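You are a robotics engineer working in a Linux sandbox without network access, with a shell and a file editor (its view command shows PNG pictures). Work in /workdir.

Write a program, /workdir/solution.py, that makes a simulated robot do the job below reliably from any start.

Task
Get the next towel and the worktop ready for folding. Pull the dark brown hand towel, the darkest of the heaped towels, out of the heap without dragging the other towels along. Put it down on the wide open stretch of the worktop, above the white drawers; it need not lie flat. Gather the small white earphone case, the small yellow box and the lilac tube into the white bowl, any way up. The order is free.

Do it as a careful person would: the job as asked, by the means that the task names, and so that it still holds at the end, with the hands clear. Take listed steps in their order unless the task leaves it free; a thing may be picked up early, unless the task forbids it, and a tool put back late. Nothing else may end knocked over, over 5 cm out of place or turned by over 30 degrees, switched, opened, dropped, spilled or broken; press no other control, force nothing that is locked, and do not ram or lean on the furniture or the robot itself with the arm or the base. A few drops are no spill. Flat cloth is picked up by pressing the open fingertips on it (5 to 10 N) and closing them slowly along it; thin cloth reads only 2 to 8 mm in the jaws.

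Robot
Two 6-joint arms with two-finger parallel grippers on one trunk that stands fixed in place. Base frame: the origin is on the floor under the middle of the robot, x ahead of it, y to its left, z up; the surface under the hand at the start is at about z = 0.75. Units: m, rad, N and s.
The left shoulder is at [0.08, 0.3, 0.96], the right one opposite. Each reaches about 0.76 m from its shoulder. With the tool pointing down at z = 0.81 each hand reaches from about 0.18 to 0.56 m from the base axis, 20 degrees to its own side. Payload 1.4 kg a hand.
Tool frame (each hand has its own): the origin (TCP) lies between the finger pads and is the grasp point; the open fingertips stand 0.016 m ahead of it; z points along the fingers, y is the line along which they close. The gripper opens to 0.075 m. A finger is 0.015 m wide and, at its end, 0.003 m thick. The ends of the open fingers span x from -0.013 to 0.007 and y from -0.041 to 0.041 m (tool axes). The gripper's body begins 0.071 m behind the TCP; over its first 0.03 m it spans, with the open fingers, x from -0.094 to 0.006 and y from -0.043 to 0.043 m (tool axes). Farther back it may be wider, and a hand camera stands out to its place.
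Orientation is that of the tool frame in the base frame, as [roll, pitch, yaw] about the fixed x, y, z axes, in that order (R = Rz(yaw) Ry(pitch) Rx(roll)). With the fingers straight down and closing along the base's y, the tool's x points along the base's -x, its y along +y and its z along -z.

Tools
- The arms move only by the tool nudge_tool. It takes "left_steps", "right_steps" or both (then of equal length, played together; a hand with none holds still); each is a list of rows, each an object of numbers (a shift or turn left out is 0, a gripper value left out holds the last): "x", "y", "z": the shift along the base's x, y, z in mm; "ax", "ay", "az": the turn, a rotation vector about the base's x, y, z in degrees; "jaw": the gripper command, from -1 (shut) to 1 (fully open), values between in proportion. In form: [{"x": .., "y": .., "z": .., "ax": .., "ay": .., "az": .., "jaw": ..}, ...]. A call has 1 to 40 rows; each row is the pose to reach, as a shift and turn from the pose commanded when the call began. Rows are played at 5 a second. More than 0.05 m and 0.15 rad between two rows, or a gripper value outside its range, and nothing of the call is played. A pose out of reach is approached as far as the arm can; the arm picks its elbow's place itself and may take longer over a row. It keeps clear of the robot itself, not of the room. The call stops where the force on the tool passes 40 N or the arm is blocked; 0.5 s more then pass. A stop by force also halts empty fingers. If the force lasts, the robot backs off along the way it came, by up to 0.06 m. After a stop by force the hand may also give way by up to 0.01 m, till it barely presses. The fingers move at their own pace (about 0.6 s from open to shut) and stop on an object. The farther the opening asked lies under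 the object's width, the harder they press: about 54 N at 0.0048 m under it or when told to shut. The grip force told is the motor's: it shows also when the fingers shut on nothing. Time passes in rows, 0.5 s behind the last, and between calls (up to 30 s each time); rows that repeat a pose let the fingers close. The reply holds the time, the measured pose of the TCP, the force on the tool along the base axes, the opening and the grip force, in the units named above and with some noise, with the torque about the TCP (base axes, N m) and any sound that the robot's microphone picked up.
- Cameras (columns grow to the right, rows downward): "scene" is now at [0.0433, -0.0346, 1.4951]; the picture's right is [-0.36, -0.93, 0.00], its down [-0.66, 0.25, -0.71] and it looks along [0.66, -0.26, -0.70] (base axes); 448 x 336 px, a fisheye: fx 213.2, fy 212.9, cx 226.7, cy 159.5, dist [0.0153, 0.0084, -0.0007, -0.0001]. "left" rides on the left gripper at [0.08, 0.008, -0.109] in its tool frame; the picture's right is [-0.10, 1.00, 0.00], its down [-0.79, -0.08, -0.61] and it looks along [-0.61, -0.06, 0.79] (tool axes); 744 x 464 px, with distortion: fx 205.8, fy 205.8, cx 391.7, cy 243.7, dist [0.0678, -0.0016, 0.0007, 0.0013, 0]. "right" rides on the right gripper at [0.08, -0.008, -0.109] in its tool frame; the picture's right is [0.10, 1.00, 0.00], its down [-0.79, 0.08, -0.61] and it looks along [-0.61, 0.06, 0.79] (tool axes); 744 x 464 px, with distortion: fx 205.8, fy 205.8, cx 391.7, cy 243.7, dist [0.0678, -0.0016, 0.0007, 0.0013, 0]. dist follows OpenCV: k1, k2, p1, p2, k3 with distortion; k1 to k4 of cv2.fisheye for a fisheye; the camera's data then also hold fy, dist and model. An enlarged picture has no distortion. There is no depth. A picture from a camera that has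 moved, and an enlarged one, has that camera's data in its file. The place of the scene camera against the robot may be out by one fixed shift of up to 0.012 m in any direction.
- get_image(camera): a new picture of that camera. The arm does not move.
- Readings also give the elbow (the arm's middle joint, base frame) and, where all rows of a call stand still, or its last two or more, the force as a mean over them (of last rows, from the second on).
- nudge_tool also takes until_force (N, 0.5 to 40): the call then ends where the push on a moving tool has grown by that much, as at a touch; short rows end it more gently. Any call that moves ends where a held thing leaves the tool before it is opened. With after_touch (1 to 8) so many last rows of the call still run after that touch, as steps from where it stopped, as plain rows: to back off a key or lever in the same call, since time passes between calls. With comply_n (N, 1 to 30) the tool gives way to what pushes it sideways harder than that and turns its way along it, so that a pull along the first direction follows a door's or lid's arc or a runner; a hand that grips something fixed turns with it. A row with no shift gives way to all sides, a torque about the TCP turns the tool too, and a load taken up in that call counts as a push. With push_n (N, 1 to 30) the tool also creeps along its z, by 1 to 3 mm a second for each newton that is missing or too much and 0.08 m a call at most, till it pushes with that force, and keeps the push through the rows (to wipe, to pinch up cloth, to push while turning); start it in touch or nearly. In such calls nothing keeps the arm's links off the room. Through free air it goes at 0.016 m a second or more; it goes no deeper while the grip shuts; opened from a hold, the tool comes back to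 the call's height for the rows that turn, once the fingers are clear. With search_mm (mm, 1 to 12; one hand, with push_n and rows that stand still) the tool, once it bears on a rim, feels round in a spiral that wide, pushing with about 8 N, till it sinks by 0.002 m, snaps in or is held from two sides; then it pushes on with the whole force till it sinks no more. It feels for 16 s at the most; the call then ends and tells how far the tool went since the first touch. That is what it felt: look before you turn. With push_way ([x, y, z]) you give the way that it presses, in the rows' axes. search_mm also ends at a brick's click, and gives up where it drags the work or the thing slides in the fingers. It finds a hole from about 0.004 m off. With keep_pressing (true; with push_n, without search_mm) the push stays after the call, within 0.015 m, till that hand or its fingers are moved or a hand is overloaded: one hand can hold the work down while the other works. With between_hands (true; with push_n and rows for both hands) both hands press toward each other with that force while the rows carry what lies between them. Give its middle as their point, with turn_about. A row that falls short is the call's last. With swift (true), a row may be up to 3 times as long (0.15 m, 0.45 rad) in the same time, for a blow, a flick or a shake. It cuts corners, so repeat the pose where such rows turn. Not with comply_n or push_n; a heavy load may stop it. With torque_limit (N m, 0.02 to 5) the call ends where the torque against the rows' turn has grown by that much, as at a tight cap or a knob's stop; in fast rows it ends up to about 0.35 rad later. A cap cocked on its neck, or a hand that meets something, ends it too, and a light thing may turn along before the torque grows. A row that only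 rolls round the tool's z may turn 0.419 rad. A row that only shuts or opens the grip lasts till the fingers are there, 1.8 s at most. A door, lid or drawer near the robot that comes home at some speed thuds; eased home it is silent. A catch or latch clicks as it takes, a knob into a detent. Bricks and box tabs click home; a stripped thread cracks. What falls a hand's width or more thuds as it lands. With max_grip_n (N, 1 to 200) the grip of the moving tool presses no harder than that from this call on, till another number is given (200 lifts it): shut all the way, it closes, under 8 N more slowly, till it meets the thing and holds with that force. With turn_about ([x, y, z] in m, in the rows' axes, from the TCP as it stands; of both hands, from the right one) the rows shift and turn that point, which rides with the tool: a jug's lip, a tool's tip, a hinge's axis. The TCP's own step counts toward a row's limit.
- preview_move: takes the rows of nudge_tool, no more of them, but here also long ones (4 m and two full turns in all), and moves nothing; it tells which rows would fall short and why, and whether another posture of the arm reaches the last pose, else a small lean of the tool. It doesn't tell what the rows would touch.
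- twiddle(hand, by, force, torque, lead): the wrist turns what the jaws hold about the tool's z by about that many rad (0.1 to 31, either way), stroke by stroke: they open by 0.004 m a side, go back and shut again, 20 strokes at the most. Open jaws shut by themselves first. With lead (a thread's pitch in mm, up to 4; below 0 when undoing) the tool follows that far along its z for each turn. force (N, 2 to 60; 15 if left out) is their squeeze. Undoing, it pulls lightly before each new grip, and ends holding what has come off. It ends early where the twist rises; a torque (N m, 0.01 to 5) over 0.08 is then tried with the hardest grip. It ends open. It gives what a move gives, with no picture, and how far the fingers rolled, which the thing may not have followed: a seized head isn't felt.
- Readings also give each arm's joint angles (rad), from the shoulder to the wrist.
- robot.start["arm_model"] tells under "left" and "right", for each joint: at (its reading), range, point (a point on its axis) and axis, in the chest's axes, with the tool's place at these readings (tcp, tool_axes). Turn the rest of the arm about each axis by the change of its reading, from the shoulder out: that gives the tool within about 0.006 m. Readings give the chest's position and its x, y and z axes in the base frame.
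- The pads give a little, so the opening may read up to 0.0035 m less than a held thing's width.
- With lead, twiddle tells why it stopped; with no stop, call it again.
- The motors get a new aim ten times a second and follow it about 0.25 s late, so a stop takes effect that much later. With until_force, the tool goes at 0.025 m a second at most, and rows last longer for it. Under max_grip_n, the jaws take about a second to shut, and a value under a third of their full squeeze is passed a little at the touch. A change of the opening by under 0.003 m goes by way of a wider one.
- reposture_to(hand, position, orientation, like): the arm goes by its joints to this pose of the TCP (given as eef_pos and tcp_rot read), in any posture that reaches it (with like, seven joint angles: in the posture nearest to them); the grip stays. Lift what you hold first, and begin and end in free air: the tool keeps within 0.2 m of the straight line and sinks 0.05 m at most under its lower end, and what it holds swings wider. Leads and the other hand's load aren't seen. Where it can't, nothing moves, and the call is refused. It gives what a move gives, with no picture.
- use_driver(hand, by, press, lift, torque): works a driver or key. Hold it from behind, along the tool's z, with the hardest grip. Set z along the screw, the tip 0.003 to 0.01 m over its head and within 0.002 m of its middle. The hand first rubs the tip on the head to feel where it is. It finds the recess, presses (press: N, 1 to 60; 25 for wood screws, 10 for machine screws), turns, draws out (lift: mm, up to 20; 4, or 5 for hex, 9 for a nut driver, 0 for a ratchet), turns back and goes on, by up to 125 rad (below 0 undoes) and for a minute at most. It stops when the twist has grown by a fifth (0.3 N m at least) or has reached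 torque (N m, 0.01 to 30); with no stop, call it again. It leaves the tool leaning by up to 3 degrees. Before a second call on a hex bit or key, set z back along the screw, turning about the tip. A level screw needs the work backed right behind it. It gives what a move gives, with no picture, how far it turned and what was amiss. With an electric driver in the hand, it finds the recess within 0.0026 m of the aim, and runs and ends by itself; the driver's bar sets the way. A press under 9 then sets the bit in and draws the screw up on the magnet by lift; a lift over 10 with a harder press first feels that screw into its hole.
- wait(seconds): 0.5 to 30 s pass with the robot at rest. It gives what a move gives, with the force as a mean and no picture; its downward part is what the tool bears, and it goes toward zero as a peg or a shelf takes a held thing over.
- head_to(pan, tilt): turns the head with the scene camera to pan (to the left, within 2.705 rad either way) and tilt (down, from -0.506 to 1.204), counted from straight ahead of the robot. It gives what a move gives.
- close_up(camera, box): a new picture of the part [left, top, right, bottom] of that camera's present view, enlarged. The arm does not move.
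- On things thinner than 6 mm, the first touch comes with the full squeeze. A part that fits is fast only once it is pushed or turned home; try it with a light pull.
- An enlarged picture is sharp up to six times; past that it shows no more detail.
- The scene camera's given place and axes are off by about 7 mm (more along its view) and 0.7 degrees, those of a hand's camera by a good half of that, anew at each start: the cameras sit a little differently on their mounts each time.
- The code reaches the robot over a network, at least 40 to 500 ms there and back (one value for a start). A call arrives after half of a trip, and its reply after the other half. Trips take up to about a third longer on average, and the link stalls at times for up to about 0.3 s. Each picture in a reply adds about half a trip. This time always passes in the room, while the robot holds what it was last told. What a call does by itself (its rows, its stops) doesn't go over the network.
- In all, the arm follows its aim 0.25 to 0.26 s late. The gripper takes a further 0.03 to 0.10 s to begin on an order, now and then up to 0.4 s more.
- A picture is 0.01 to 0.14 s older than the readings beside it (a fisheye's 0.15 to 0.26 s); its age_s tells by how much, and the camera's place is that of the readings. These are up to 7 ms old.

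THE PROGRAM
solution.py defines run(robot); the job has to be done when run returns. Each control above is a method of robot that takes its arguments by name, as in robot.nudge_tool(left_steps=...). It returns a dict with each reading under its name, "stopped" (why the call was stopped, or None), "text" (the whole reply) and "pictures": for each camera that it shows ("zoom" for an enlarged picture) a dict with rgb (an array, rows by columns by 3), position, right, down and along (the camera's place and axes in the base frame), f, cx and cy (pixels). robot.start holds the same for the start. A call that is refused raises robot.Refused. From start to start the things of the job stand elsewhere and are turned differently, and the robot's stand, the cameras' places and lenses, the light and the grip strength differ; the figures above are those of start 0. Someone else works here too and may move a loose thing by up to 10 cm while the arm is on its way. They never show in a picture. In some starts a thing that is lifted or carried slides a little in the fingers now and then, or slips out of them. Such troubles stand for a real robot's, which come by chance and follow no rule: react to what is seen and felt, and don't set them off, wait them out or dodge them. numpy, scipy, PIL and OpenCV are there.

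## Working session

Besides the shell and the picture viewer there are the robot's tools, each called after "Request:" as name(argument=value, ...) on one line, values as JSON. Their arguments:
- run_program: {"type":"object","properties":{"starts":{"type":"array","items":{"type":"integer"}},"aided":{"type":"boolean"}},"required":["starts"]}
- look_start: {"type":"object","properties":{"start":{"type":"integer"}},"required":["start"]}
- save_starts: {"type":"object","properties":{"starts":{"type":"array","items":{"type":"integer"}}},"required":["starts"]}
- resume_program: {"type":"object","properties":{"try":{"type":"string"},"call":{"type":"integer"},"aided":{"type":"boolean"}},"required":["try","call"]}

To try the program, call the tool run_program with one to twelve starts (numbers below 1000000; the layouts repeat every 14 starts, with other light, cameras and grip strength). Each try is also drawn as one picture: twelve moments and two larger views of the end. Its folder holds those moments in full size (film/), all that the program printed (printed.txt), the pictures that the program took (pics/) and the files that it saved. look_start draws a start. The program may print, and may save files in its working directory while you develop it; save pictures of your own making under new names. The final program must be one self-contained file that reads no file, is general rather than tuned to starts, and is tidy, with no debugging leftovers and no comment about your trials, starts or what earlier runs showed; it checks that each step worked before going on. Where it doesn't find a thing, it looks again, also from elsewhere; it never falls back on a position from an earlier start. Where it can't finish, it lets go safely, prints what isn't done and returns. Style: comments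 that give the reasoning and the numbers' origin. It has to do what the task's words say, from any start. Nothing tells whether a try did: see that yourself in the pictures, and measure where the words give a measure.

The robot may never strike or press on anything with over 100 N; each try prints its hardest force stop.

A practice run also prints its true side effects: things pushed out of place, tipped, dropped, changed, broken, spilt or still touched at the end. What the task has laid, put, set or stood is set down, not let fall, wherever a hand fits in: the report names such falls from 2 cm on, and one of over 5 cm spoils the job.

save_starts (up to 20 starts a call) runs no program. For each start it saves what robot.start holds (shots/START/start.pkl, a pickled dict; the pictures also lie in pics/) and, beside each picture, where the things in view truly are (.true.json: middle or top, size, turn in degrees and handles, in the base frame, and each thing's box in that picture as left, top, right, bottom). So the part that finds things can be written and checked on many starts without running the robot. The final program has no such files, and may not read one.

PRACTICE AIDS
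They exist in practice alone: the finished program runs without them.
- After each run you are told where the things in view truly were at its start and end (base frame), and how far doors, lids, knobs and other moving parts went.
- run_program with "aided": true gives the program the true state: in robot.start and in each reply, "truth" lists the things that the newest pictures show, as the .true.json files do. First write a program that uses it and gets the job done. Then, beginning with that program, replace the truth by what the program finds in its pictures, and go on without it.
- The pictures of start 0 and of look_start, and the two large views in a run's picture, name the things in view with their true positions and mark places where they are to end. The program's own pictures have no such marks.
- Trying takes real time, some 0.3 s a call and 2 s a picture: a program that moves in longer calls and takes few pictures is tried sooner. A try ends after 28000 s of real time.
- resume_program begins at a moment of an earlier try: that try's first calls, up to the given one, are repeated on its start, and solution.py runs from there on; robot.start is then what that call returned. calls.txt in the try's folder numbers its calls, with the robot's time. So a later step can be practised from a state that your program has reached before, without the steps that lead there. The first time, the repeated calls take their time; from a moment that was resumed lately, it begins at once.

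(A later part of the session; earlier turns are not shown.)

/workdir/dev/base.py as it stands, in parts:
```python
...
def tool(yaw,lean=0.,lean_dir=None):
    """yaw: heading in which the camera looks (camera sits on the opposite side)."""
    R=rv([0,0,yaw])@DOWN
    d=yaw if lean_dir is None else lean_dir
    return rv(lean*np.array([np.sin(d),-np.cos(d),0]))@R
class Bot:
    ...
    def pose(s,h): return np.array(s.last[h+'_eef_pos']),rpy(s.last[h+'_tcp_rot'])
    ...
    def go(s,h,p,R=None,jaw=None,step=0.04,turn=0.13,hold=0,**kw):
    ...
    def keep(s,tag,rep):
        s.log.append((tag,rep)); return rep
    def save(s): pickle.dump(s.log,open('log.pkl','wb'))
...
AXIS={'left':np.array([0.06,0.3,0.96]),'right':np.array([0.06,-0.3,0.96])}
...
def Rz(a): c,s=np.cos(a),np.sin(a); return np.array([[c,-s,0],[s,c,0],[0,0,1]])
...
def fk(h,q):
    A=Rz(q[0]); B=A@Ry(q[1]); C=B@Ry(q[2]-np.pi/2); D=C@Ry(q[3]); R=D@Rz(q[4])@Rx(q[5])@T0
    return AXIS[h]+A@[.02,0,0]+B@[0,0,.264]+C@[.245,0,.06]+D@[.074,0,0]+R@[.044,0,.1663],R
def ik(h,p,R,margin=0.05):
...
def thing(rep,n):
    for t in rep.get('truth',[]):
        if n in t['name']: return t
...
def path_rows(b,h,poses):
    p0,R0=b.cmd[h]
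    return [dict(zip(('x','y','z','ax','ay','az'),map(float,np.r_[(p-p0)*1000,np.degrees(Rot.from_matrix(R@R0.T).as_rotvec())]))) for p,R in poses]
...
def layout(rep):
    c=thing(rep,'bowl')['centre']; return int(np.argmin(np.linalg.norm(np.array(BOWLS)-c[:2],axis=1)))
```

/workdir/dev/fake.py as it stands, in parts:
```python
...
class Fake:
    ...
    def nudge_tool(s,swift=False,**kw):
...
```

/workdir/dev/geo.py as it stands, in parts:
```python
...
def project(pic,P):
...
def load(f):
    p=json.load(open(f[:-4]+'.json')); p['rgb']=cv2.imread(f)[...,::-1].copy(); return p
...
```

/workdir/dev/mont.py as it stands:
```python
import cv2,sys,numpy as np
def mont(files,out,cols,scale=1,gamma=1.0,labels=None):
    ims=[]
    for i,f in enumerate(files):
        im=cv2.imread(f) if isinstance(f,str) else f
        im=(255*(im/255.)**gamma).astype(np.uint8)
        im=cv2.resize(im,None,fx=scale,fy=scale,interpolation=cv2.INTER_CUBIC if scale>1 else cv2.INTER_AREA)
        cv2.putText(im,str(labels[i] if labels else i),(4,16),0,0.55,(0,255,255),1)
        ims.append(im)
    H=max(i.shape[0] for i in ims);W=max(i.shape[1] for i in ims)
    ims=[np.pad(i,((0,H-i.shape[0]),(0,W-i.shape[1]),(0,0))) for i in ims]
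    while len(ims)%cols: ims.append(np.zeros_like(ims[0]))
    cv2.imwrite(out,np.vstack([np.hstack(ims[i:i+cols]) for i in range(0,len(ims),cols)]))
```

Request:
run_program(starts=[0,1,3,8,9,12], aided=true)

```text
start 0: the program ran to its end; ended at 18 s after 14 calls; force stops 0; side effects: hand towel dark is still touched; picture: runs/005_start0/film.png
truly, at the start (base frame, m): dark brown hand towel middle [0.38, -0.735, 0.763], its own corners [[0.344, -0.887, 0.753], [0.214, -0.615, 0.754], [0.214, -0.685, 0.754], [0.312, -0.89, 0.759]], 27% lying open; folding top top [0.644, -0.276, 0.75], turned -135.0 degrees; white earphone case middle [0.285, -0.19, 0.763], turned -94.0 degrees; white bowl middle [0.643, -0.007, 0.781], turned -120.0 degrees; yellow plaster box middle [0.438, -0.081, 0.763], turned 50.0 degrees; lilac hand cream tube middle [0.531, -0.249, 0.758], turned 174.0 degrees; slate grey hand towel middle [0.242, -0.699, 0.816], its own corners [[0.383, -0.777, 0.837], [0.122, -0.541, 0.735], [0.052, -0.669, 0.819], [0.264, -0.922, 0.753]], 26% lying open; top white drawer unit drawer middle [0.424, -0.24, 0.639], slid to 0.0 (shut 0.0, open 0.475)
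truly, at the end (base frame, m): dark brown hand towel middle [0.412, -0.649, 1.116], its own corners [[0.371, -0.659, 0.905], [0.456, -0.574, 1.058], [0.355, -0.612, 1.076], [0.414, -0.665, 0.932]], 8% lying open; folding top top [0.644, -0.276, 0.75], turned -135.0 degrees; white earphone case middle [0.285, -0.19, 0.763], turned -94.0 degrees; white bowl middle [0.643, -0.007, 0.781], turned -120.0 degrees; yellow plaster box middle [0.438, -0.081, 0.763], turned 50.0 degrees; lilac hand cream tube middle [0.531, -0.249, 0.758], turned 174.0 degrees
truly, parts that move: top white drawer unit drawer slides from 0 (shut) to 475 (open) mm: 0 at the start, 0 to 0 on the way, 0 at the end
layout 0 ('upper', [(0, 0, 0.5)], 0.025)
finger heights -3.5281119696036644e-19 [ 0.8829  0.4695 -0.    ]
go right t=4.0 cmd [ 0.395 -0.605  0.925] err mm [-0.9  3.1  2.1] deg [0.2 0.1 0.4] F [-5.7, 5.4, -2.6] w 0.075 g 0.1 stop None
real 5.573423385620117
go right t=5.5 cmd [ 0.395 -0.605  0.805] err mm [ 3.2 -3.2  5. ] deg [-0.3 -0.6  0.2] F [-1.3, 1.3, 2.5] w 0.075 g 0.0 stop None
real 6.845317363739014
go right t=7.0 cmd [ 0.395 -0.605  0.76 ] err mm [ 3.2 -3.7 22.1] deg [-0.8 -0.5 -0.1] F [-1.7, 2.7, 8.6] w 0.075 g 0.1 stop None
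real 39.63687086105347
closed 10.1 0.0138 [0.3938, -0.6164, 0.7823] real 126.80422258377075
t 12.4 cmd [0.     0.     0.1567] is [-0.005  -0.0048  0.1407] w 0.0133 [1.8, -2.0, -4.2] None real 197.39516806602478
     dark brown hand towel [0.012 0.03  0.042] 0.053
     slate grey hand towel [-0.001  0.003  0.001] 0.003
     dark mauve bath towel [0.001 0.007 0.002] 0.007
     mauve grey bath towel [ 0.004  0.002 -0.005] 0.007
t 14.8 cmd [0.     0.     0.3283] is [-0.0052 -0.0006  0.3166] w 0.013 [0.7, 0.1, -1.1] None real 296.64346265792847
     dark brown hand towel [0.029 0.108 0.178] 0.21
     slate grey hand towel [ 0.004  0.009 -0.01 ] 0.014
     dark mauve bath towel [ 0.007  0.017 -0.009] 0.02
     mauve grey bath towel [ 0.007  0.005 -0.014] 0.016
t 17.2 cmd [0.  0.  0.5] is [-0.0024 -0.002   0.4771] w 0.0125 [-1.6, 2.1, -6.2] None real 375.9843719005585
     dark brown hand towel [0.035 0.086 0.353] 0.365

start 1: the program ran to its end; ended at 24 s after 14 calls; force stops 0; side effects: hand towel dark is still touched; picture: runs/005_start1/film.png
truly, at the start (base frame, m): dark brown hand towel middle [0.38, -0.735, 0.763], its own corners [[0.344, -0.887, 0.753], [0.214, -0.615, 0.754], [0.214, -0.685, 0.754], [0.312, -0.89, 0.759]], 27% lying open; folding top top [0.644, -0.276, 0.75], turned -135.0 degrees; white earphone case middle [0.38, -0.197, 0.763], turned 174.0 degrees; white bowl middle [0.556, 0.002, 0.781], turned -138.0 degrees; yellow plaster box middle [0.444, -0.16, 0.763], turned 71.0 degrees; lilac hand cream tube middle [0.329, -0.117, 0.758], turned 102.0 degrees; top white drawer unit drawer middle [0.424, -0.24, 0.639], slid to 0.0 (shut 0.0, open 0.475)
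truly, at the end (base frame, m): dark brown hand towel middle [0.618, -0.6, 1.094], its own corners [[0.563, -0.589, 0.881], [0.698, -0.519, 1.024], [0.686, -0.547, 1.072], [0.549, -0.636, 0.911]], 10% lying open; folding top top [0.644, -0.276, 0.75], turned -135.0 degrees; white earphone case middle [0.38, -0.197, 0.763], turned 174.0 degrees; white bowl middle [0.556, 0.002, 0.781], turned -138.0 degrees; yellow plaster box middle [0.444, -0.16, 0.763], turned 71.0 degrees; lilac hand cream tube middle [0.329, -0.117, 0.758], turned 102.0 degrees
truly, parts that move: top white drawer unit drawer slides from 0 (shut) to 475 (open) mm: 0 at the start, 0 to 0 on the way, 0 at the end; left arm of the rose gold glasses turns from 0 (shut) to 90 (open) degrees: 0.7 at the start, 0.7 to 0.7 on the way, 0.7 at the end
layout 1 ('upper', [(0.2, 0, 0.1), (0.2, 0.05, 0.5)], 0.025)
finger heights -3.5281119696036644e-19 [ 0.8829  0.4695 -0.    ]
go right t=3.7 cmd [ 0.395 -0.605  0.925] err mm [-0.4  3.7  1.8] deg [ 0.1 -0.3  0.6] F [-1.6, 0.4, -0.3] w 0.075 g 0.0 stop None
real 6.911052942276001
go right t=5.1 cmd [ 0.395 -0.605  0.805] err mm [ 3.7 -2.8  7. ] deg [-0.4 -0.7  0.6] F [0.7, -1.6, 2.3] w 0.075 g 0.1 stop None
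real 8.615837335586548
go right t=6.5 cmd [ 0.395 -0.605  0.76 ] err mm [ 3.2 -3.7 22.5] deg [-0.6 -0.9  0.4] F [0.2, -0.4, 8.1] w 0.0749 g 0.1 stop None
real 30.361594200134277
closed 15.2 0.011 [0.3929, -0.6164, 0.7825] real 192.05854535102844
t 17.9 cmd [0.18   0.     0.0885] is [ 0.1529 -0.009   0.0617] w 0.0106 [-6.0, 0.9, -2.4] None real 291.9363970756531
     dark brown hand towel [0.082 0.01  0.01 ] 0.083
     slate grey hand towel [ 0.017  0.007 -0.008] 0.02
     dark mauve bath towel [ 0.015  0.008 -0.003] 0.017
     mauve grey bath towel [ 0.008  0.003 -0.005] 0.01
t 20.5 cmd [0.2    0.0235 0.2882] is [0.1887 0.0178 0.2618] w 0.0104 [-6.4, 4.0, -6.3] None real 414.485888004303
     dark brown hand towel [0.195 0.084 0.123] 0.245
     slate grey hand towel [ 0.02   0.013 -0.014] 0.028
t 23.3 cmd [0.2  0.05 0.5 ] is [0.2016 0.0422 0.4675] w 0.0104 [-2.2, 0.6, -3.3] None real 503.0819323062897
     dark brown hand towel [0.24  0.134 0.331] 0.43

start 3: the program ran to its end; ended at 26 s after 14 calls; force stops 0; side effects: hand towel dark is still touched; picture: runs/005_start3/film.png
truly, at the start (base frame, m): dark brown hand towel middle [0.309, -0.735, 0.763], its own corners [[0.274, -0.887, 0.753], [0.143, -0.615, 0.754], [0.143, -0.685, 0.754], [0.241, -0.89, 0.759]], 27% lying open; folding top top [0.573, -0.276, 0.75], turned -135.0 degrees; white earphone case middle [0.366, -0.054, 0.763], turned 166.0 degrees; white bowl middle [0.508, 0.107, 0.781], turned 44.0 degrees; yellow plaster box middle [0.327, -0.172, 0.763], turned 78.0 degrees; lilac hand cream tube middle [0.487, -0.203, 0.758], turned 178.0 degrees; top white drawer unit drawer middle [0.353, -0.24, 0.639], slid to 0.0 (shut 0.0, open 0.475); slate grey hand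 towel middle [0.172, -0.699, 0.816], its own corners [[0.312, -0.777, 0.837], [0.051, -0.541, 0.735], [-0.019, -0.669, 0.819], [0.194, -0.922, 0.753]], 26% lying open
truly, at the end (base frame, m): dark brown hand towel middle [0.35, -0.64, 1.115], its own corners [[0.324, -0.67, 0.902], [0.371, -0.574, 1.049], [0.286, -0.63, 1.069], [0.362, -0.66, 0.933]], 9% lying open; folding top top [0.573, -0.276, 0.75], turned -135.0 degrees; white earphone case middle [0.366, -0.054, 0.763], turned 166.0 degrees; white bowl middle [0.508, 0.107, 0.781], turned 44.0 degrees; yellow plaster box middle [0.327, -0.172, 0.763], turned 78.0 degrees; lilac hand cream tube middle [0.487, -0.203, 0.758], turned 178.0 degrees
truly, parts that move: top white drawer unit drawer slides from 0 (shut) to 475 (open) mm: 0 at the start, 0 to 0 on the way, 0 at the end; second white drawer unit drawer slides from 0 (shut) to 475 (open) mm: -0 at the start, -0 to -0 on the way, -0 at the end
layout 3 ('both', [(0, 0, 0.5)], 0.025)
finger heights -0.008039583222542711 [ 0.8877  0.406  -0.2173]
go right t=4.3 cmd [ 0.329 -0.6    0.92 ] err mm [0.7 5.4 2. ] deg [ 0.4 -0.2  0.4] F [-2.5, 2.4, 0.7] w 0.0751 g 0.1 stop None
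real 5.737786054611206
go right t=6.2 cmd [ 0.329 -0.6    0.8  ] err mm [ 1.2 -0.1  5.1] deg [-0.1 -0.7  0.2] F [-2.4, 2.1, 2.6] w 0.0751 g 0.0 stop None
real 7.577803134918213
go right t=7.8 cmd [ 0.329 -0.6    0.755] err mm [ 1.9 -1.1 21.4] deg [-0.1 -0.7  0.2] F [-1.8, 1.5, 9.4] w 0.0748 g 0.1 stop None
real 23.972166776657104
closed 16.8 0.015 [0.3239, -0.6091, 0.7764] real 171.01651525497437
t 19.5 cmd [0.     0.     0.1567] is [-0.0083 -0.0037  0.1437] w 0.0139 [0.1, -0.9, -4.0] None real 254.5235779285431
     dark brown hand towel [0.012 0.026 0.041] 0.05
     slate grey hand towel [-0.001  0.003  0.001] 0.003
     dark mauve bath towel [0.002 0.006 0.002] 0.007
     mauve grey bath towel [ 0.004  0.003 -0.004] 0.006
t 22.1 cmd [0.     0.     0.3283] is [-0.005   0.0002  0.3158] w 0.0139 [-1.9, 2.6, -4.7] None real 375.64695024490356
     dark brown hand towel [0.038 0.106 0.17 ] 0.204
     slate grey hand towel [ 0.005  0.008 -0.011] 0.014
     dark mauve bath towel [ 0.009  0.015 -0.008] 0.019
     mauve grey bath towel [ 0.007  0.005 -0.013] 0.016
t 24.8 cmd [0.  0.  0.5] is [-0.0046  0.0002  0.4816] w 0.0136 [1.3, -0.2, -2.5] None real 455.3625874519348
     dark brown hand towel [0.039 0.095 0.352] 0.367

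start 8: the program ran to its end; ended at 21 s after 14 calls; force stops 0; side effects: hand towel dark is still touched; picture: runs/005_start8/film.png
truly, at the start (base frame, m): dark brown hand towel middle [0.309, -0.735, 0.763], its own corners [[0.274, -0.887, 0.753], [0.143, -0.615, 0.754], [0.143, -0.685, 0.754], [0.241, -0.89, 0.759]], 27% lying open; folding top top [0.573, -0.276, 0.75], turned -135.0 degrees; white earphone case middle [0.3, -0.171, 0.763], turned 60.0 degrees; white bowl middle [0.481, 0.03, 0.781], turned 47.0 degrees; yellow plaster box middle [0.374, -0.064, 0.763], turned -139.0 degrees; lilac hand cream tube middle [0.391, -0.184, 0.758], turned -147.0 degrees; top white drawer unit drawer middle [0.353, -0.24, 0.639], slid to 0.0 (shut 0.0, open 0.475)
truly, at the end (base frame, m): dark brown hand towel middle [0.565, -0.601, 1.053], its own corners [[0.513, -0.582, 0.858], [0.632, -0.533, 0.998], [0.624, -0.554, 1.011], [0.499, -0.63, 0.863]], 10% lying open; folding top top [0.573, -0.276, 0.75], turned -135.0 degrees; white earphone case middle [0.3, -0.171, 0.763], turned 60.0 degrees; white bowl middle [0.481, 0.03, 0.781], turned 47.0 degrees; yellow plaster box middle [0.374, -0.064, 0.763], turned -139.0 degrees; lilac hand cream tube middle [0.391, -0.184, 0.758], turned -147.0 degrees
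truly, parts that move: top white drawer unit drawer slides from 0 (shut) to 475 (open) mm: 0 at the start, 0 to 0 on the way, 0 at the end; second white drawer unit drawer slides from 0 (shut) to 475 (open) mm: -0 at the start, -0 to -0 on the way, -0 at the end; left arm of the rose gold glasses turns from 0 (shut) to 90 (open) degrees: 0.7 at the start, 0.7 to 0.7 on the way, 0.7 at the end
layout 8 ('both', [(0.22, 0, 0.03), (0.22, 0.05, 0.45)], 0.025)
finger heights -0.008039583222542711 [ 0.8877  0.406  -0.2173]
go right t=3.9 cmd [ 0.329 -0.6    0.92 ] err mm [-1.9  1.9  1.5] deg [ 0.2 -0.2  0.5] F [-6.7, 4.2, -2.2] w 0.0751 g 0.1 stop None
real 7.132763862609863
go right t=5.5 cmd [ 0.329 -0.6    0.8  ] err mm [ 1.7 -2.2  3.7] deg [-0.1 -0.6  0.3] F [0.0, -0.5, 1.9] w 0.0751 g 0.1 stop None
real 8.890449523925781
go right t=7.1 cmd [ 0.329 -0.6    0.755] err mm [ 1.7 -2.7 21.9] deg [-0.2 -0.6  0.3] F [-0.9, 1.7, 10.9] w 0.0748 g 0.0 stop None
real 24.66888999938965
closed 11.6 0.0142 [0.3204, -0.6116, 0.7788] real 128.1488540172577
t 14.6 cmd [0.22 0.   0.03] is [ 0.1875 -0.0141  0.0259] w 0.0136 [-14.0, 6.2, -0.3] None real 228.9794478416443
     dark brown hand towel [0.122 0.018 0.003] 0.123
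     slate grey hand towel [ 0.02   0.012 -0.011] 0.026
     dark mauve bath towel [ 0.024  0.014 -0.005] 0.028
t 17.6 cmd [0.22   0.0265 0.2524] is [0.208  0.0215 0.2333] w 0.0133 [-2.5, 1.9, -2.6] None real 360.91341614723206
     dark brown hand towel [0.211 0.086 0.105] 0.251
     slate grey hand towel [ 0.021  0.014 -0.014] 0.029
t 20.4 cmd [0.22 0.05 0.45] is [0.2137 0.0446 0.4241] w 0.0128 [-0.1, 0.2, -2.4] None real 425.2967712879181
     dark brown hand towel [0.255 0.132 0.29 ] 0.408

start 9: the program ran to its end; ended at 18 s after 14 calls; force stops 0; side effects: hand towel dark is still touched; picture: runs/005_start9/film.png
truly, at the start (base frame, m): dark brown hand towel middle [0.309, -0.735, 0.763], its own corners [[0.274, -0.887, 0.753], [0.143, -0.615, 0.754], [0.143, -0.685, 0.754], [0.241, -0.89, 0.759]], 27% lying open; folding top top [0.573, -0.276, 0.75], turned -135.0 degrees; white earphone case middle [0.249, -0.222, 0.763], turned -42.0 degrees; white bowl middle [0.511, 0.038, 0.781], turned -175.0 degrees; yellow plaster box middle [0.361, -0.047, 0.763], turned -117.0 degrees; lilac hand cream tube middle [0.306, -0.156, 0.758], turned 167.0 degrees; top white drawer unit drawer middle [0.353, -0.24, 0.639], slid to 0.0 (shut 0.0, open 0.475); slate grey hand towel middle [0.172, -0.699, 0.816], its own corners [[0.312, -0.777, 0.837], [0.051, -0.541, 0.735], [-0.019, -0.669, 0.819], [0.194, -0.922, 0.753]], 26% lying open
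truly, at the end (base frame, m): dark brown hand towel middle [0.261, -0.721, 1.194], its own corners [[0.253, -0.73, 0.958], [0.297, -0.632, 1.114], [0.184, -0.692, 1.157], [0.247, -0.749, 1.027]], 9% lying open; folding top top [0.573, -0.276, 0.75], turned -135.0 degrees; white earphone case middle [0.249, -0.222, 0.763], turned -42.0 degrees; white bowl middle [0.511, 0.038, 0.781], turned -175.0 degrees; yellow plaster box middle [0.361, -0.047, 0.763], turned -117.0 degrees; lilac hand cream tube middle [0.306, -0.156, 0.758], turned 167.0 degrees
truly, parts that move: top white drawer unit drawer slides from 0 (shut) to 475 (open) mm: 0 at the start, 0 to 0 on the way, 0 at the end
layout 9 ('upper', [(-0.03, -0.02, 0.15), (-0.08, -0.06, 0.55)], 0.025)
finger heights -3.5281119696036644e-19 [ 0.8829  0.4695 -0.    ]
go right t=3.7 cmd [ 0.324 -0.605  0.925] err mm [-0.3  4.4  0.9] deg [ 0.1 -0.   0.6] F [-2.1, -0.2, -0.2] w 0.0749 g 0.0 stop None
real 5.295954704284668
go right t=5.0 cmd [ 0.324 -0.605  0.805] err mm [ 1.8 -1.8  4.7] deg [-0.6 -0.7  0.4] F [-0.6, -0.1, 1.9] w 0.0749 g 0.1 stop None
real 8.43444037437439
go right t=6.3 cmd [ 0.324 -0.605  0.76 ] err mm [ 2.5 -2.8 20.3] deg [-0.9 -0.5  0.2] F [-2.3, 2.1, 10.5] w 0.0749 g 0.1 stop None
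real 36.68425393104553
closed 10.6 0.0129 [0.3222, -0.6167, 0.78] real 140.67412281036377
t 12.9 cmd [-0.0329 -0.0224  0.1735] is [-0.0352 -0.0213  0.1604] w 0.0129 [-1.8, 4.1, -5.5] None real 212.36907243728638
     dark brown hand towel [-0.001  0.023  0.057] 0.061
     slate grey hand towel [-0.008 -0.005  0.007] 0.012
     dark mauve bath towel [-0.001  0.004  0.005] 0.006
     mauve grey bath towel [ 0.002  0.002 -0.003] 0.004
t 15.2 cmd [-0.0565 -0.0412  0.3618] is [-0.0577 -0.0383  0.3494] w 0.0125 [1.5, -1.3, -0.4] None real 309.5032694339752
     dark brown hand towel [-0.024  0.057  0.224] 0.232
     slate grey hand towel [ 0.001  0.001 -0.009] 0.009
     dark mauve bath towel [ 0.006  0.015 -0.009] 0.018
     mauve grey bath towel [ 0.005  0.003 -0.014] 0.015
t 17.4 cmd [-0.08 -0.06  0.55] is [-0.079  -0.0608  0.5306] w 0.0125 [0.3, 3.5, -6.1] None real 372.60992407798767
     dark brown hand towel [-0.048  0.013  0.431] 0.434

start 12: the program ran to its end; ended at 17 s after 14 calls; force stops 0; side effects: hand towel dark is still touched; picture: runs/005_start12/film.png
truly, at the start (base frame, m): dark brown hand towel middle [0.309, -0.735, 0.763], its own corners [[0.274, -0.887, 0.753], [0.143, -0.615, 0.754], [0.143, -0.685, 0.754], [0.241, -0.89, 0.759]], 27% lying open; folding top top [0.573, -0.276, 0.75], turned -135.0 degrees; white earphone case middle [0.391, -0.107, 0.763], turned 41.0 degrees; white bowl middle [0.52, 0.151, 0.781], turned -58.0 degrees; yellow plaster box middle [0.336, -0.057, 0.763], turned 147.0 degrees; lilac hand cream tube middle [0.508, -0.115, 0.758], turned 22.0 degrees; top white drawer unit drawer middle [0.353, -0.24, 0.639], slid to 0.0 (shut 0.0, open 0.475)
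truly, at the end (base frame, m): dark brown hand towel middle [0.419, -0.608, 1.035], its own corners [[0.371, -0.617, 0.922], [0.476, -0.511, 1.08], [0.469, -0.616, 0.806], [0.361, -0.711, 0.753]], 11% lying open; folding top top [0.573, -0.276, 0.75], turned -135.0 degrees; white earphone case middle [0.391, -0.107, 0.763], turned 41.0 degrees; white bowl middle [0.52, 0.151, 0.781], turned -58.0 degrees; yellow plaster box middle [0.336, -0.057, 0.763], turned 147.0 degrees; lilac hand cream tube middle [0.508, -0.115, 0.758], turned 22.0 degrees
truly, parts that move: top white drawer unit drawer slides from 0 (shut) to 475 (open) mm: 0 at the start, 0 to 0 on the way, 0 at the end; second white drawer unit drawer slides from 0 (shut) to 475 (open) mm: -0 at the start, -0 to -0 on the way, -0 at the end; left arm of the rose gold glasses turns from 0 (shut) to 90 (open) degrees: 0.6 at the start, 0.6 to 0.6 on the way, 0.6 at the end
layout 12 ('lower', [(0.05, 0.02, 0.55)], 0.025)
finger heights -0.0062060566013712615 [ 0.8906  0.4227 -0.1677]
go right t=4.2 cmd [ 0.349 -0.588  0.915] err mm [-2.3  2.7  1.5] deg [ 0.2 -0.1  0.4] F [-2.4, 2.1, 0.1] w 0.038 g 0.0 stop None
real 6.661618709564209
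go right t=5.7 cmd [ 0.349 -0.588  0.795] err mm [ 2.6 -2.9  5.1] deg [-0.3 -0.9  0.3] F [1.4, -1.9, 2.4] w 0.038 g 0.1 stop None
real 8.40623950958252
go right t=7.2 cmd [ 0.349 -0.588  0.75 ] err mm [ 3.2 -3.2 21.6] deg [-0.4 -0.7  0.3] F [0.2, 0.2, 10.7] w 0.038 g 0.0 stop None
real 18.516046047210693
closed 9.2 0.0062 [0.3501, -0.5972, 0.7742] real 67.52788519859314
t 11.7 cmd [0.0174 0.007  0.1815] is [0.008  0.0016 0.1661] w 0.0048 [-4.0, 0.4, -5.2] None real 140.73449993133545
     dark brown hand towel [0.013 0.03  0.033] 0.046
     slate grey hand towel [0.    0.006 0.   ] 0.006
     dark mauve bath towel [0.003 0.008 0.001] 0.009
     mauve grey bath towel [ 0.006  0.004 -0.005] 0.009
t 14.1 cmd [0.0348 0.0139 0.378 ] is [0.0303 0.0122 0.3658] w 0.0048 [5.4, -7.2, 6.8] None real 242.1201822757721
     dark brown hand towel [0.065 0.106 0.123] 0.175
     slate grey hand towel [ 0.001  0.012 -0.006] 0.013
     dark mauve bath towel [ 0.008  0.018 -0.005] 0.02
t 16.4 cmd [0.05 0.02 0.55] is [0.0465 0.0156 0.5358] w 0.0048 [-2.2, 1.9, -7.5] None real 332.64113688468933
     dark brown hand towel [0.115 0.132 0.272] 0.323
```

```bash
cd /workdir; ls -la --time-style=full-iso runs/005_*/film.png | cut -c30-; python3 -c "
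import sys,glob;sys.path.insert(0,'dev')
from mont import mont
f=[]
for s in (0,8,9): f+=sorted(glob.glob(f'runs/005_start{s}/pics/*zoom.png'))
mont(f,'view/a.png',3,0.9,0.65)
"
```

```text
86 1970-01-01 00:00:00.000000000 +0000 runs/005_start0/film.png
02 1970-01-01 00:00:00.000000000 +0000 runs/005_start1/film.png
27 1970-01-01 00:00:00.000000000 +0000 runs/005_start12/film.png
25 1970-01-01 00:00:00.000000000 +0000 runs/005_start3/film.png
24 1970-01-01 00:00:00.000000000 +0000 runs/005_start8/film.png
65 1970-01-01 00:00:00.000000000 +0000 runs/005_start9/film.png
```

View /workdir/view/a.png

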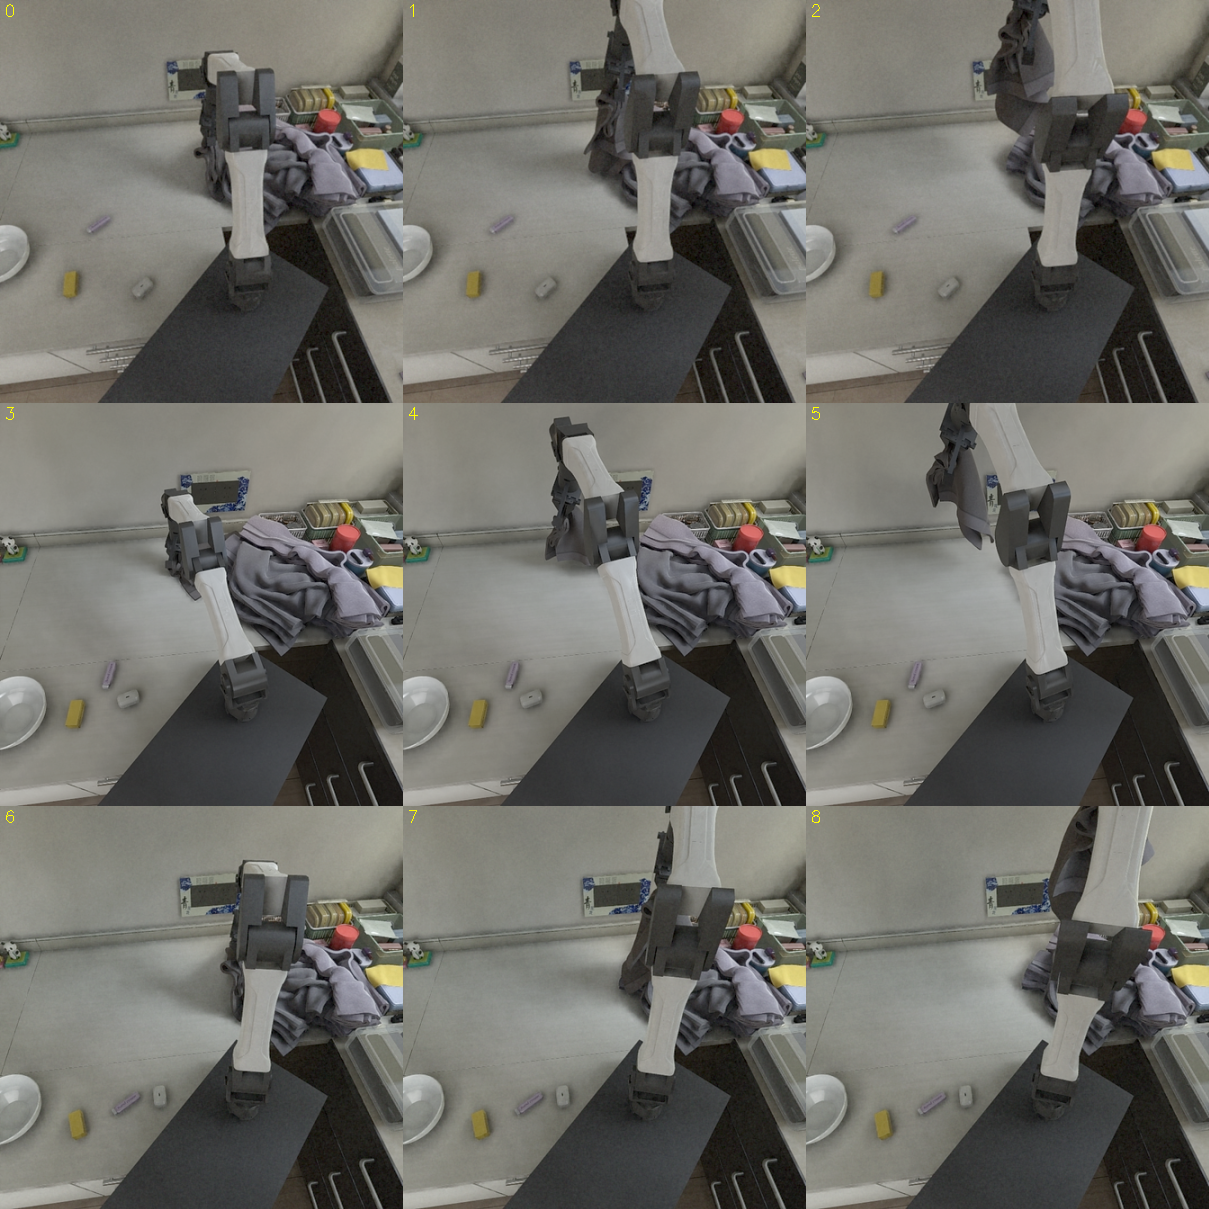

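```bash
cd /workdir; cat > dev/camerr.py <<'E'
import sys;sys.path.insert(0,'dev')
from geo import *
import glob,itertools
from base import Rz
for s in sorted(int(p.split('/')[1]) for p in glob.glob('shots/*')):
    out=f'{s:3d}'
    for c in ('scene','right','left'):
        p=load(f'shots/{s}/pics/000_{c}.png'); T=json.load(open(f'shots/{s}/pics/000_{c}.true.json'))['things']
        for t in T:
            if 'yellow' in t['name'] and 'box' in t:
                C=np.array(list(itertools.product((-.5,.5),repeat=3)))*t['size']@Rz(np.radians(t['yaw'])).T+t['centre']
                uv=project(p,C); ce=(uv.min(0)+uv.max(0))/2; tb=np.array(t['box']).reshape(2,2).mean(0)
                im=cv2.GaussianBlur(p['rgb'].astype(float),(0,0),.7); y=(im[...,0]+im[...,1])/2-im[...,2]; m=(y/(im.sum(2)/3+5)>.55)
                yy,xx=np.nonzero(m); k=np.hypot(xx-tb[0],yy-tb[1])<45
                d=np.array([xx[k].min()+xx[k].max(),yy[k].min()+yy[k].max()])/2 if k.sum()>5 else np.nan
                out+=f'  {c} box-proj {np.round(tb-ce,1)} seen-proj {np.round(d-ce,1)}'
    print(out)
E
python3 dev/camerr.py
```

```text
  0  scene box-proj [ 2.4 -3.7] seen-proj [ 1.4 -4.2]  right box-proj [-3.1  1.6] seen-proj [-3.6  1.6]  left box-proj [-3.8  5.1] seen-proj [-5.3  5.1]
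  1  scene box-proj [-3.4 -3.4] seen-proj [-3.4 -4.4]  right box-proj [-4.5  4.2] seen-proj [-4.   3.7]  left box-proj [-3.9 -5.4] seen-proj [-4.4 -5.4]
  2  scene box-proj [ 0.6 -0.1] seen-proj [ 0.6 -0.1]  right box-proj [-12.8   4.9] seen-proj [-13.8   5.4]  left box-proj [-15.5 -13.6] seen-proj [-16.  -13.6]
  3  scene box-proj [-0.   0.7] seen-proj [-0.5 -0.3]  right box-proj [1.5 9.7] seen-proj [1.  9.7]  left box-proj [-9.4  5. ] seen-proj [-8.9  5. ]
  4  scene box-proj [ 0.3 -2.8] seen-proj [-0.2 -4.3]  right box-proj [12.5 -8.2] seen-proj [12.5 -7.7]  left box-proj [-0.9 -7.4] seen-proj [-1.9 -6.9]
  5  scene box-proj [1.7 0.9] seen-proj [0.7 0.4]  right box-proj [-4.8 14.3] seen-proj [-5.8 14.8]  left box-proj [-18.2  -4. ] seen-proj [-18.2  -3.5]
  6  scene box-proj [-2.3 -1.5] seen-proj [-2.8 -2.5]  right box-proj [  3.2 -10.9] seen-proj [  2.2 -10.4]  left box-proj [2.5 6.4] seen-proj [3.  6.9]
  7  scene box-proj [ 1.8 -3. ] seen-proj [ 1.3 -4. ]  right box-proj [ 1.2 13.2] seen-proj [ 0.7 13.7]  left box-proj [-14.1 -23.9] seen-proj [-14.1 -23.9]
  8  scene box-proj [-2.7  0.9] seen-proj [-2.7  0.4]  right box-proj [8.1 2.9] seen-proj [7.6 2.4]  left box-proj [-13.6  -2.5] seen-proj [-14.6  -2.5]
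  9  scene box-proj [ 0.8 -0.5] seen-proj [ 0.3 -1. ]  right box-proj [  4.  -11.4] seen-proj [  3.5 -11.4]  left box-proj [ 8.8 -5.7] seen-proj [ 7.8 -6.2]
 10  scene box-proj [-2.3 -1.7] seen-proj [-2.8 -2.7]  right box-proj [ 8.8 -5.8] seen-proj [ 8.8 -6.8]  left box-proj [-7.9  5.4] seen-proj [-8.9  5.4]
 11  scene box-proj [-1.1  0.2] seen-proj [-1.6  0.2]  right box-proj [-1.6  4.2] seen-proj [-2.1  4.7]  left box-proj [-6.6 10.1] seen-proj [-6.1 10.6]
 12  scene box-proj [1.1 0.4] seen-proj [ 0.1 -0.6]  right box-proj [-2.3  8.9] seen-proj [-3.3  8.4]  left box-proj [-19.9   4.8] seen-proj [-20.9   4.3]
 13  scene box-proj [ 2.6 -2.5] seen-proj [ 1.6 -3.5]  right box-proj [ 5.2 -2.2] seen-proj [ 4.7 -1.7]  left box-proj [ 3.6 10.2] seen-proj [ 3.1 10.2]
 14  scene box-proj [ 0.1 -0. ] seen-proj [-0.9 -0.5]  right box-proj [-4.1  2. ] seen-proj [-4.6  1.5]  left box-proj [-3.7  8.1] seen-proj [-4.7  7.1]
 15  scene box-proj [ 2.6 -1.3] seen-proj [ 2.1 -2.3]  right box-proj [-6.6  2.8] seen-proj [-7.1  2.8]  left box-proj [-5.1 -7.2] seen-proj [-5.6 -8.2]
 16  scene box-proj [-0.1  0.5] seen-proj [-0.6 -1. ]  right box-proj [-19.7   3.2] seen-proj [-20.2   2.7]  left box-proj [-12.6 -12.8] seen-proj [-12.6 -12.8]
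 17  scene box-proj [-1.9 -0.4] seen-proj [-2.4 -1.4]  right box-proj [6.9 6.3] seen-proj [5.9 6.8]  left box-proj [-2.6  9.8] seen-proj [-2.6  9.8]
 18  scene box-proj [-0.5  2. ] seen-proj [-1.   0.5]  right box-proj [ 23.6 -19.2] seen-proj [ 23.6 -18.7]  left box-proj [ -1.2 -12.9] seen-proj [ -1.7 -12.4]
 19  scene box-proj [1.6 1.6] seen-proj [1.1 1.1]  right box-proj [-8.4 13.8] seen-proj [-8.9 13.8]  left box-proj [-8.4  4.5] seen-proj [-8.4  5.5]
 20  scene box-proj [ 0.1 -3.1] seen-proj [-1.4 -3.6]  right box-proj [  0.5 -12.7] seen-proj [ -0.5 -12.7]  left box-proj [ 3.  10.9] seen-proj [ 3.  10.9]
 21  scene box-proj [-0.  -2.6] seen-proj [-1.  -3.1]  right box-proj [-5.4 13.1] seen-proj [-5.4 13.1]  left box-proj [ -7.5 -23.3] seen-proj [ -8.  -23.3]
 22  scene box-proj [-1.8 -0.3] seen-proj [-2.3 -1.3]  right box-proj [4.7 3.2] seen-proj [4.2 3.2]  left box-proj [-14.9   1.1] seen-proj [-15.9   1.1]
 23  scene box-proj [ 1.5 -1.7] seen-proj [ 1.  -2.2]  right box-proj [-0.2 -8.5] seen-proj [-1.2 -8.5]  left box-proj [-5.9 -8.1] seen-proj [-6.4 -8.6]
 24  scene box-proj [-0.3 -0.3] seen-proj [-0.8 -1.3]  right box-proj [ 3.7 -4.9] seen-proj [ 3.2 -4.9]  left box-proj [-8.3  3.3] seen-proj [-9.3  2.8]
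 25  scene box-proj [-1.7  1.2] seen-proj [-3.2  0.2]  right box-proj [4.8 0.7] seen-proj [4.3 0.2]  left box-proj [-9.6 10.7] seen-proj [-9.1 10.2]
 26  scene box-proj [-1.4 -1.7] seen-proj [-1.4 -1.7]  right box-proj [-3.6  8.9] seen-proj [-4.1  8.4]  left box-proj [-18.1   2.4] seen-proj [-18.6   2.4]
 27  scene box-proj [0.  2.1] seen-proj [-0.5  1.6]  right box-proj [ 6.2 -4.9] seen-proj [ 5.7 -4.9]  left box-proj [-8.3  6.1] seen-proj [-8.3  6.1]
 28  scene box-proj [0.1 0.4] seen-proj [-0.4 -0.6]  right box-proj [0.3 0. ] seen-proj [ 0.3 -1. ]  left box-proj [-0.6  8.3] seen-proj [-1.1  7.8]
 32  scene box-proj [-0.6 -0.4] seen-proj [-1.1 -1.9]  right box-proj [ 22.7 -12.8] seen-proj [ 22.2 -12.8]  left box-proj [ -4.5 -12.6] seen-proj [ -5.  -12.6]
```

```bash
cd /workdir; cat > dev/exp4.py <<'E'
LOG=open('log.txt','w')
import builtins
def print(*a): builtins.print(*a,file=LOG,flush=True)
def travel(b,h,p,R,jaw=None):
    p0,R0=b.cmd[h]; q0=ik(h,p0,R0,-.3); q1=ik(h,p,R,0)
    for n in range(2,200):
        P=[fk(h,q0+(q1-q0)*k/n) for k in range(n+1)]
        if all(np.linalg.norm(a[0]-c[0])<.045 and Rot.from_matrix(a[1]@c[1].T).magnitude()<.14 for a,c in zip(P,P[1:])): break
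    P=P[1:]
    while P:
        rows=path_rows(b,h,P[:40])
        if jaw is not None:
            for r in rows: r['jaw']=jaw
        b.last=b.r.nudge_tool(**{h+'_steps':rows}); b.cmd[h]=P[:40][-1]; P=P[40:]
    q,Q=b.pose(h)
    print('travel',h,b.last['time_s'],p,'err',np.round((q-p)*1000,1),np.round(np.degrees(Rot.from_matrix(Q@R.T).as_rotvec()),1),b.last['stopped'])
def park(b,h):
    a=-1.65 if h=='right' else 0.6
    travel(b,h,AXIS[h]+[.32*np.cos(a),.32*np.sin(a),.06],tool(a,.1),1)
def wrap(a): return (a+np.pi)%(2*np.pi)-np.pi
def run(robot):
    T=time.time()
    b=Bot(robot); L=layout(robot.start); print('layout',L)
    def shot(tag,cam,box=None):
        r=robot.get_image(camera=cam) if box is None else robot.close_up(camera=cam,box=box)
        r=dict(r); r['state']={k:v for k,v in b.last.items() if k not in('pictures','truth','text')}
        return b.keep(tag,r)
    park(b,'right'); park(b,'left')
    b.last=robot.head_to(pan=-0.95,tilt=0.8); shot('heap','scene'); shot('heap','scene',[127,60,327,260])
    b.last=robot.head_to(pan=-0.2,tilt=0.92); shot('wide','scene'); r=shot('wide','scene',[117,50,337,270])
    for x in(137,217):
        for y in(95,165): shot('tile','scene',[x,y,x+100,y+100])
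    h='right'
    for i,(name,w) in enumerate((('earphone',.031),('yellow',.028),('lilac',.021))):
        t=thing(shot('pre','scene'),name) or thing(r,name); c=np.array(t['centre']); rad=np.arctan2(*(c-AXIS[h])[1::-1])
        ya=np.radians(t['yaw']+(0 if name=='earphone' else 90)); ya=rad+wrap(2*(ya-rad))/2
        for l in np.arange(0,1,.05):
            R=tool(ya,l,rad)
            if all(ik(h,c+[0,0,z],R) is not None for z in(0,.12)): break
        print(name,c,'yaw',np.degrees(ya),'lean',np.degrees(l))
        travel(b,h,c+[0,0,.12],R,jaw=.6); t2=thing(shot('high '+name,h),name)
        if t2: c=np.array(t2['centre'])
        b.go(h,c+[0,0,.055],R); t2=thing(shot('low '+name,h),name)
        if t2 and np.linalg.norm(c-t2['centre'])>.01: print('MOVED',c,t2['centre']); continue
        b.go(h,[c[0],c[1],.755],R,step=.006,until_force=5); shot('touch '+name,h)
        b.go(h,b.pose(h)[0]+[0,0,.003],R)
        b.last=robot.nudge_tool(right_steps=[dict(jaw=-1)]*3,max_grip_n=20); print('closed',b.last['right_width'],b.last['right_finger_force'],b.last['right_eef_pos'])
        z0=b.pose(h)[0][2]
        b.go(h,c+[0,0,.12],R); t3=thing(shot('held '+name,h),name); print('held',t3 and t3['centre'],b.pose(h)[0])
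        bw=np.array(thing(r,'bowl')['centre']); rad=np.arctan2(*(bw-AXIS[h])[1::-1])
        side=[0,1.3,-1.3][(L+i)%3]
        q=bw+Rz(rad)@[[0,0,0],[0,.025,0],[0,-.025,0]][i]; q[2]=.775
        for l in np.arange(0,1.2,.03):
            R=tool(rad+side,l,rad)
            if all(ik(h,q+[0,0,z],R) is not None for z in(0,.11)): break
        print('bowl',bw,'side',side,'lean',np.degrees(l))
        travel(b,h,q+[0,0,.11],R); t3=thing(shot('bowl '+name,h),'bowl'); shot('bowl '+name,'scene',[117,50,337,270])
        if t3 and np.linalg.norm(bw-t3['centre'])>.02: print('BOWL MOVED',bw,t3['centre']); break
        b.go(h,q+[0,0,.06],R)
        b.go(h,[q[0],q[1],z0],R,step=.006,until_force=4); t3=thing(shot('down '+name,h),name); print('down',b.pose(h)[0],t3 and (t3['centre'],t3['tilt']))
        b.last=robot.nudge_tool(right_steps=[dict(jaw=(w+.012)/.0375-1)]*3)
        b.go(h,q+[0,0,.11],step=.02); r2=shot('after '+name,h); t3=thing(r2,name); print('after',t3 and (t3['centre'],t3['tilt']),thing(r2,'bowl'))
        b.cmd[h]=b.pose(h)
    park(b,'right'); shot('end','scene',[117,50,337,270])
    print('real',time.time()-T)
    b.save()
E
cat dev/base.py dev/exp4.py > solution.py; python3 dev/fake.py 0 4 12 ; grep -E "lean|UNR" log.txt; rm -f log.txt log.pkl
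```

```text
earphone [ 0.285 -0.19   0.763] yaw 86.0 lean 0.0
bowl [ 0.643 -0.007  0.781] side 0 lean 44.69070802020421
yellow [ 0.438 -0.081  0.763] yaw -40.00000000000002 lean 0.0
bowl [ 0.643 -0.007  0.781] side 1.3 lean 39.5340878640268
lilac [ 0.531 -0.249  0.758] yaw 84.00000000000001 lean 0.0
bowl [ 0.643 -0.007  0.781] side -1.3 lean 39.5340878640268
earphone [0.369 0.077 0.763] yaw 86.0 lean 5.729577951308233
bowl [0.34  0.253 0.781] side 1.3 lean 30.939720937064457
yellow [0.293 0.108 0.763] yaw -11.000000000000016 lean 0.0
bowl [0.34  0.253 0.781] side -1.3 lean 30.939720937064457
lilac [0.466 0.031 0.758] yaw -29.000000000000004 lean 8.59436692696235
bowl [0.34  0.253 0.781] side 0 lean 37.81521447863433
earphone [ 0.391 -0.107  0.763] yaw 41.00000000000001 lean 0.0
bowl [0.52  0.151 0.781] side 0 lean 42.97183463481174
yellow [ 0.336 -0.057  0.763] yaw 57.00000000000003 lean 0.0
bowl [0.52  0.151 0.781] side 1.3 lean 36.09634109324186
lilac [ 0.508 -0.115  0.758] yaw 112.0 lean 0.0
bowl [0.52  0.151 0.781] side -1.3 lean 36.09634109324186
```

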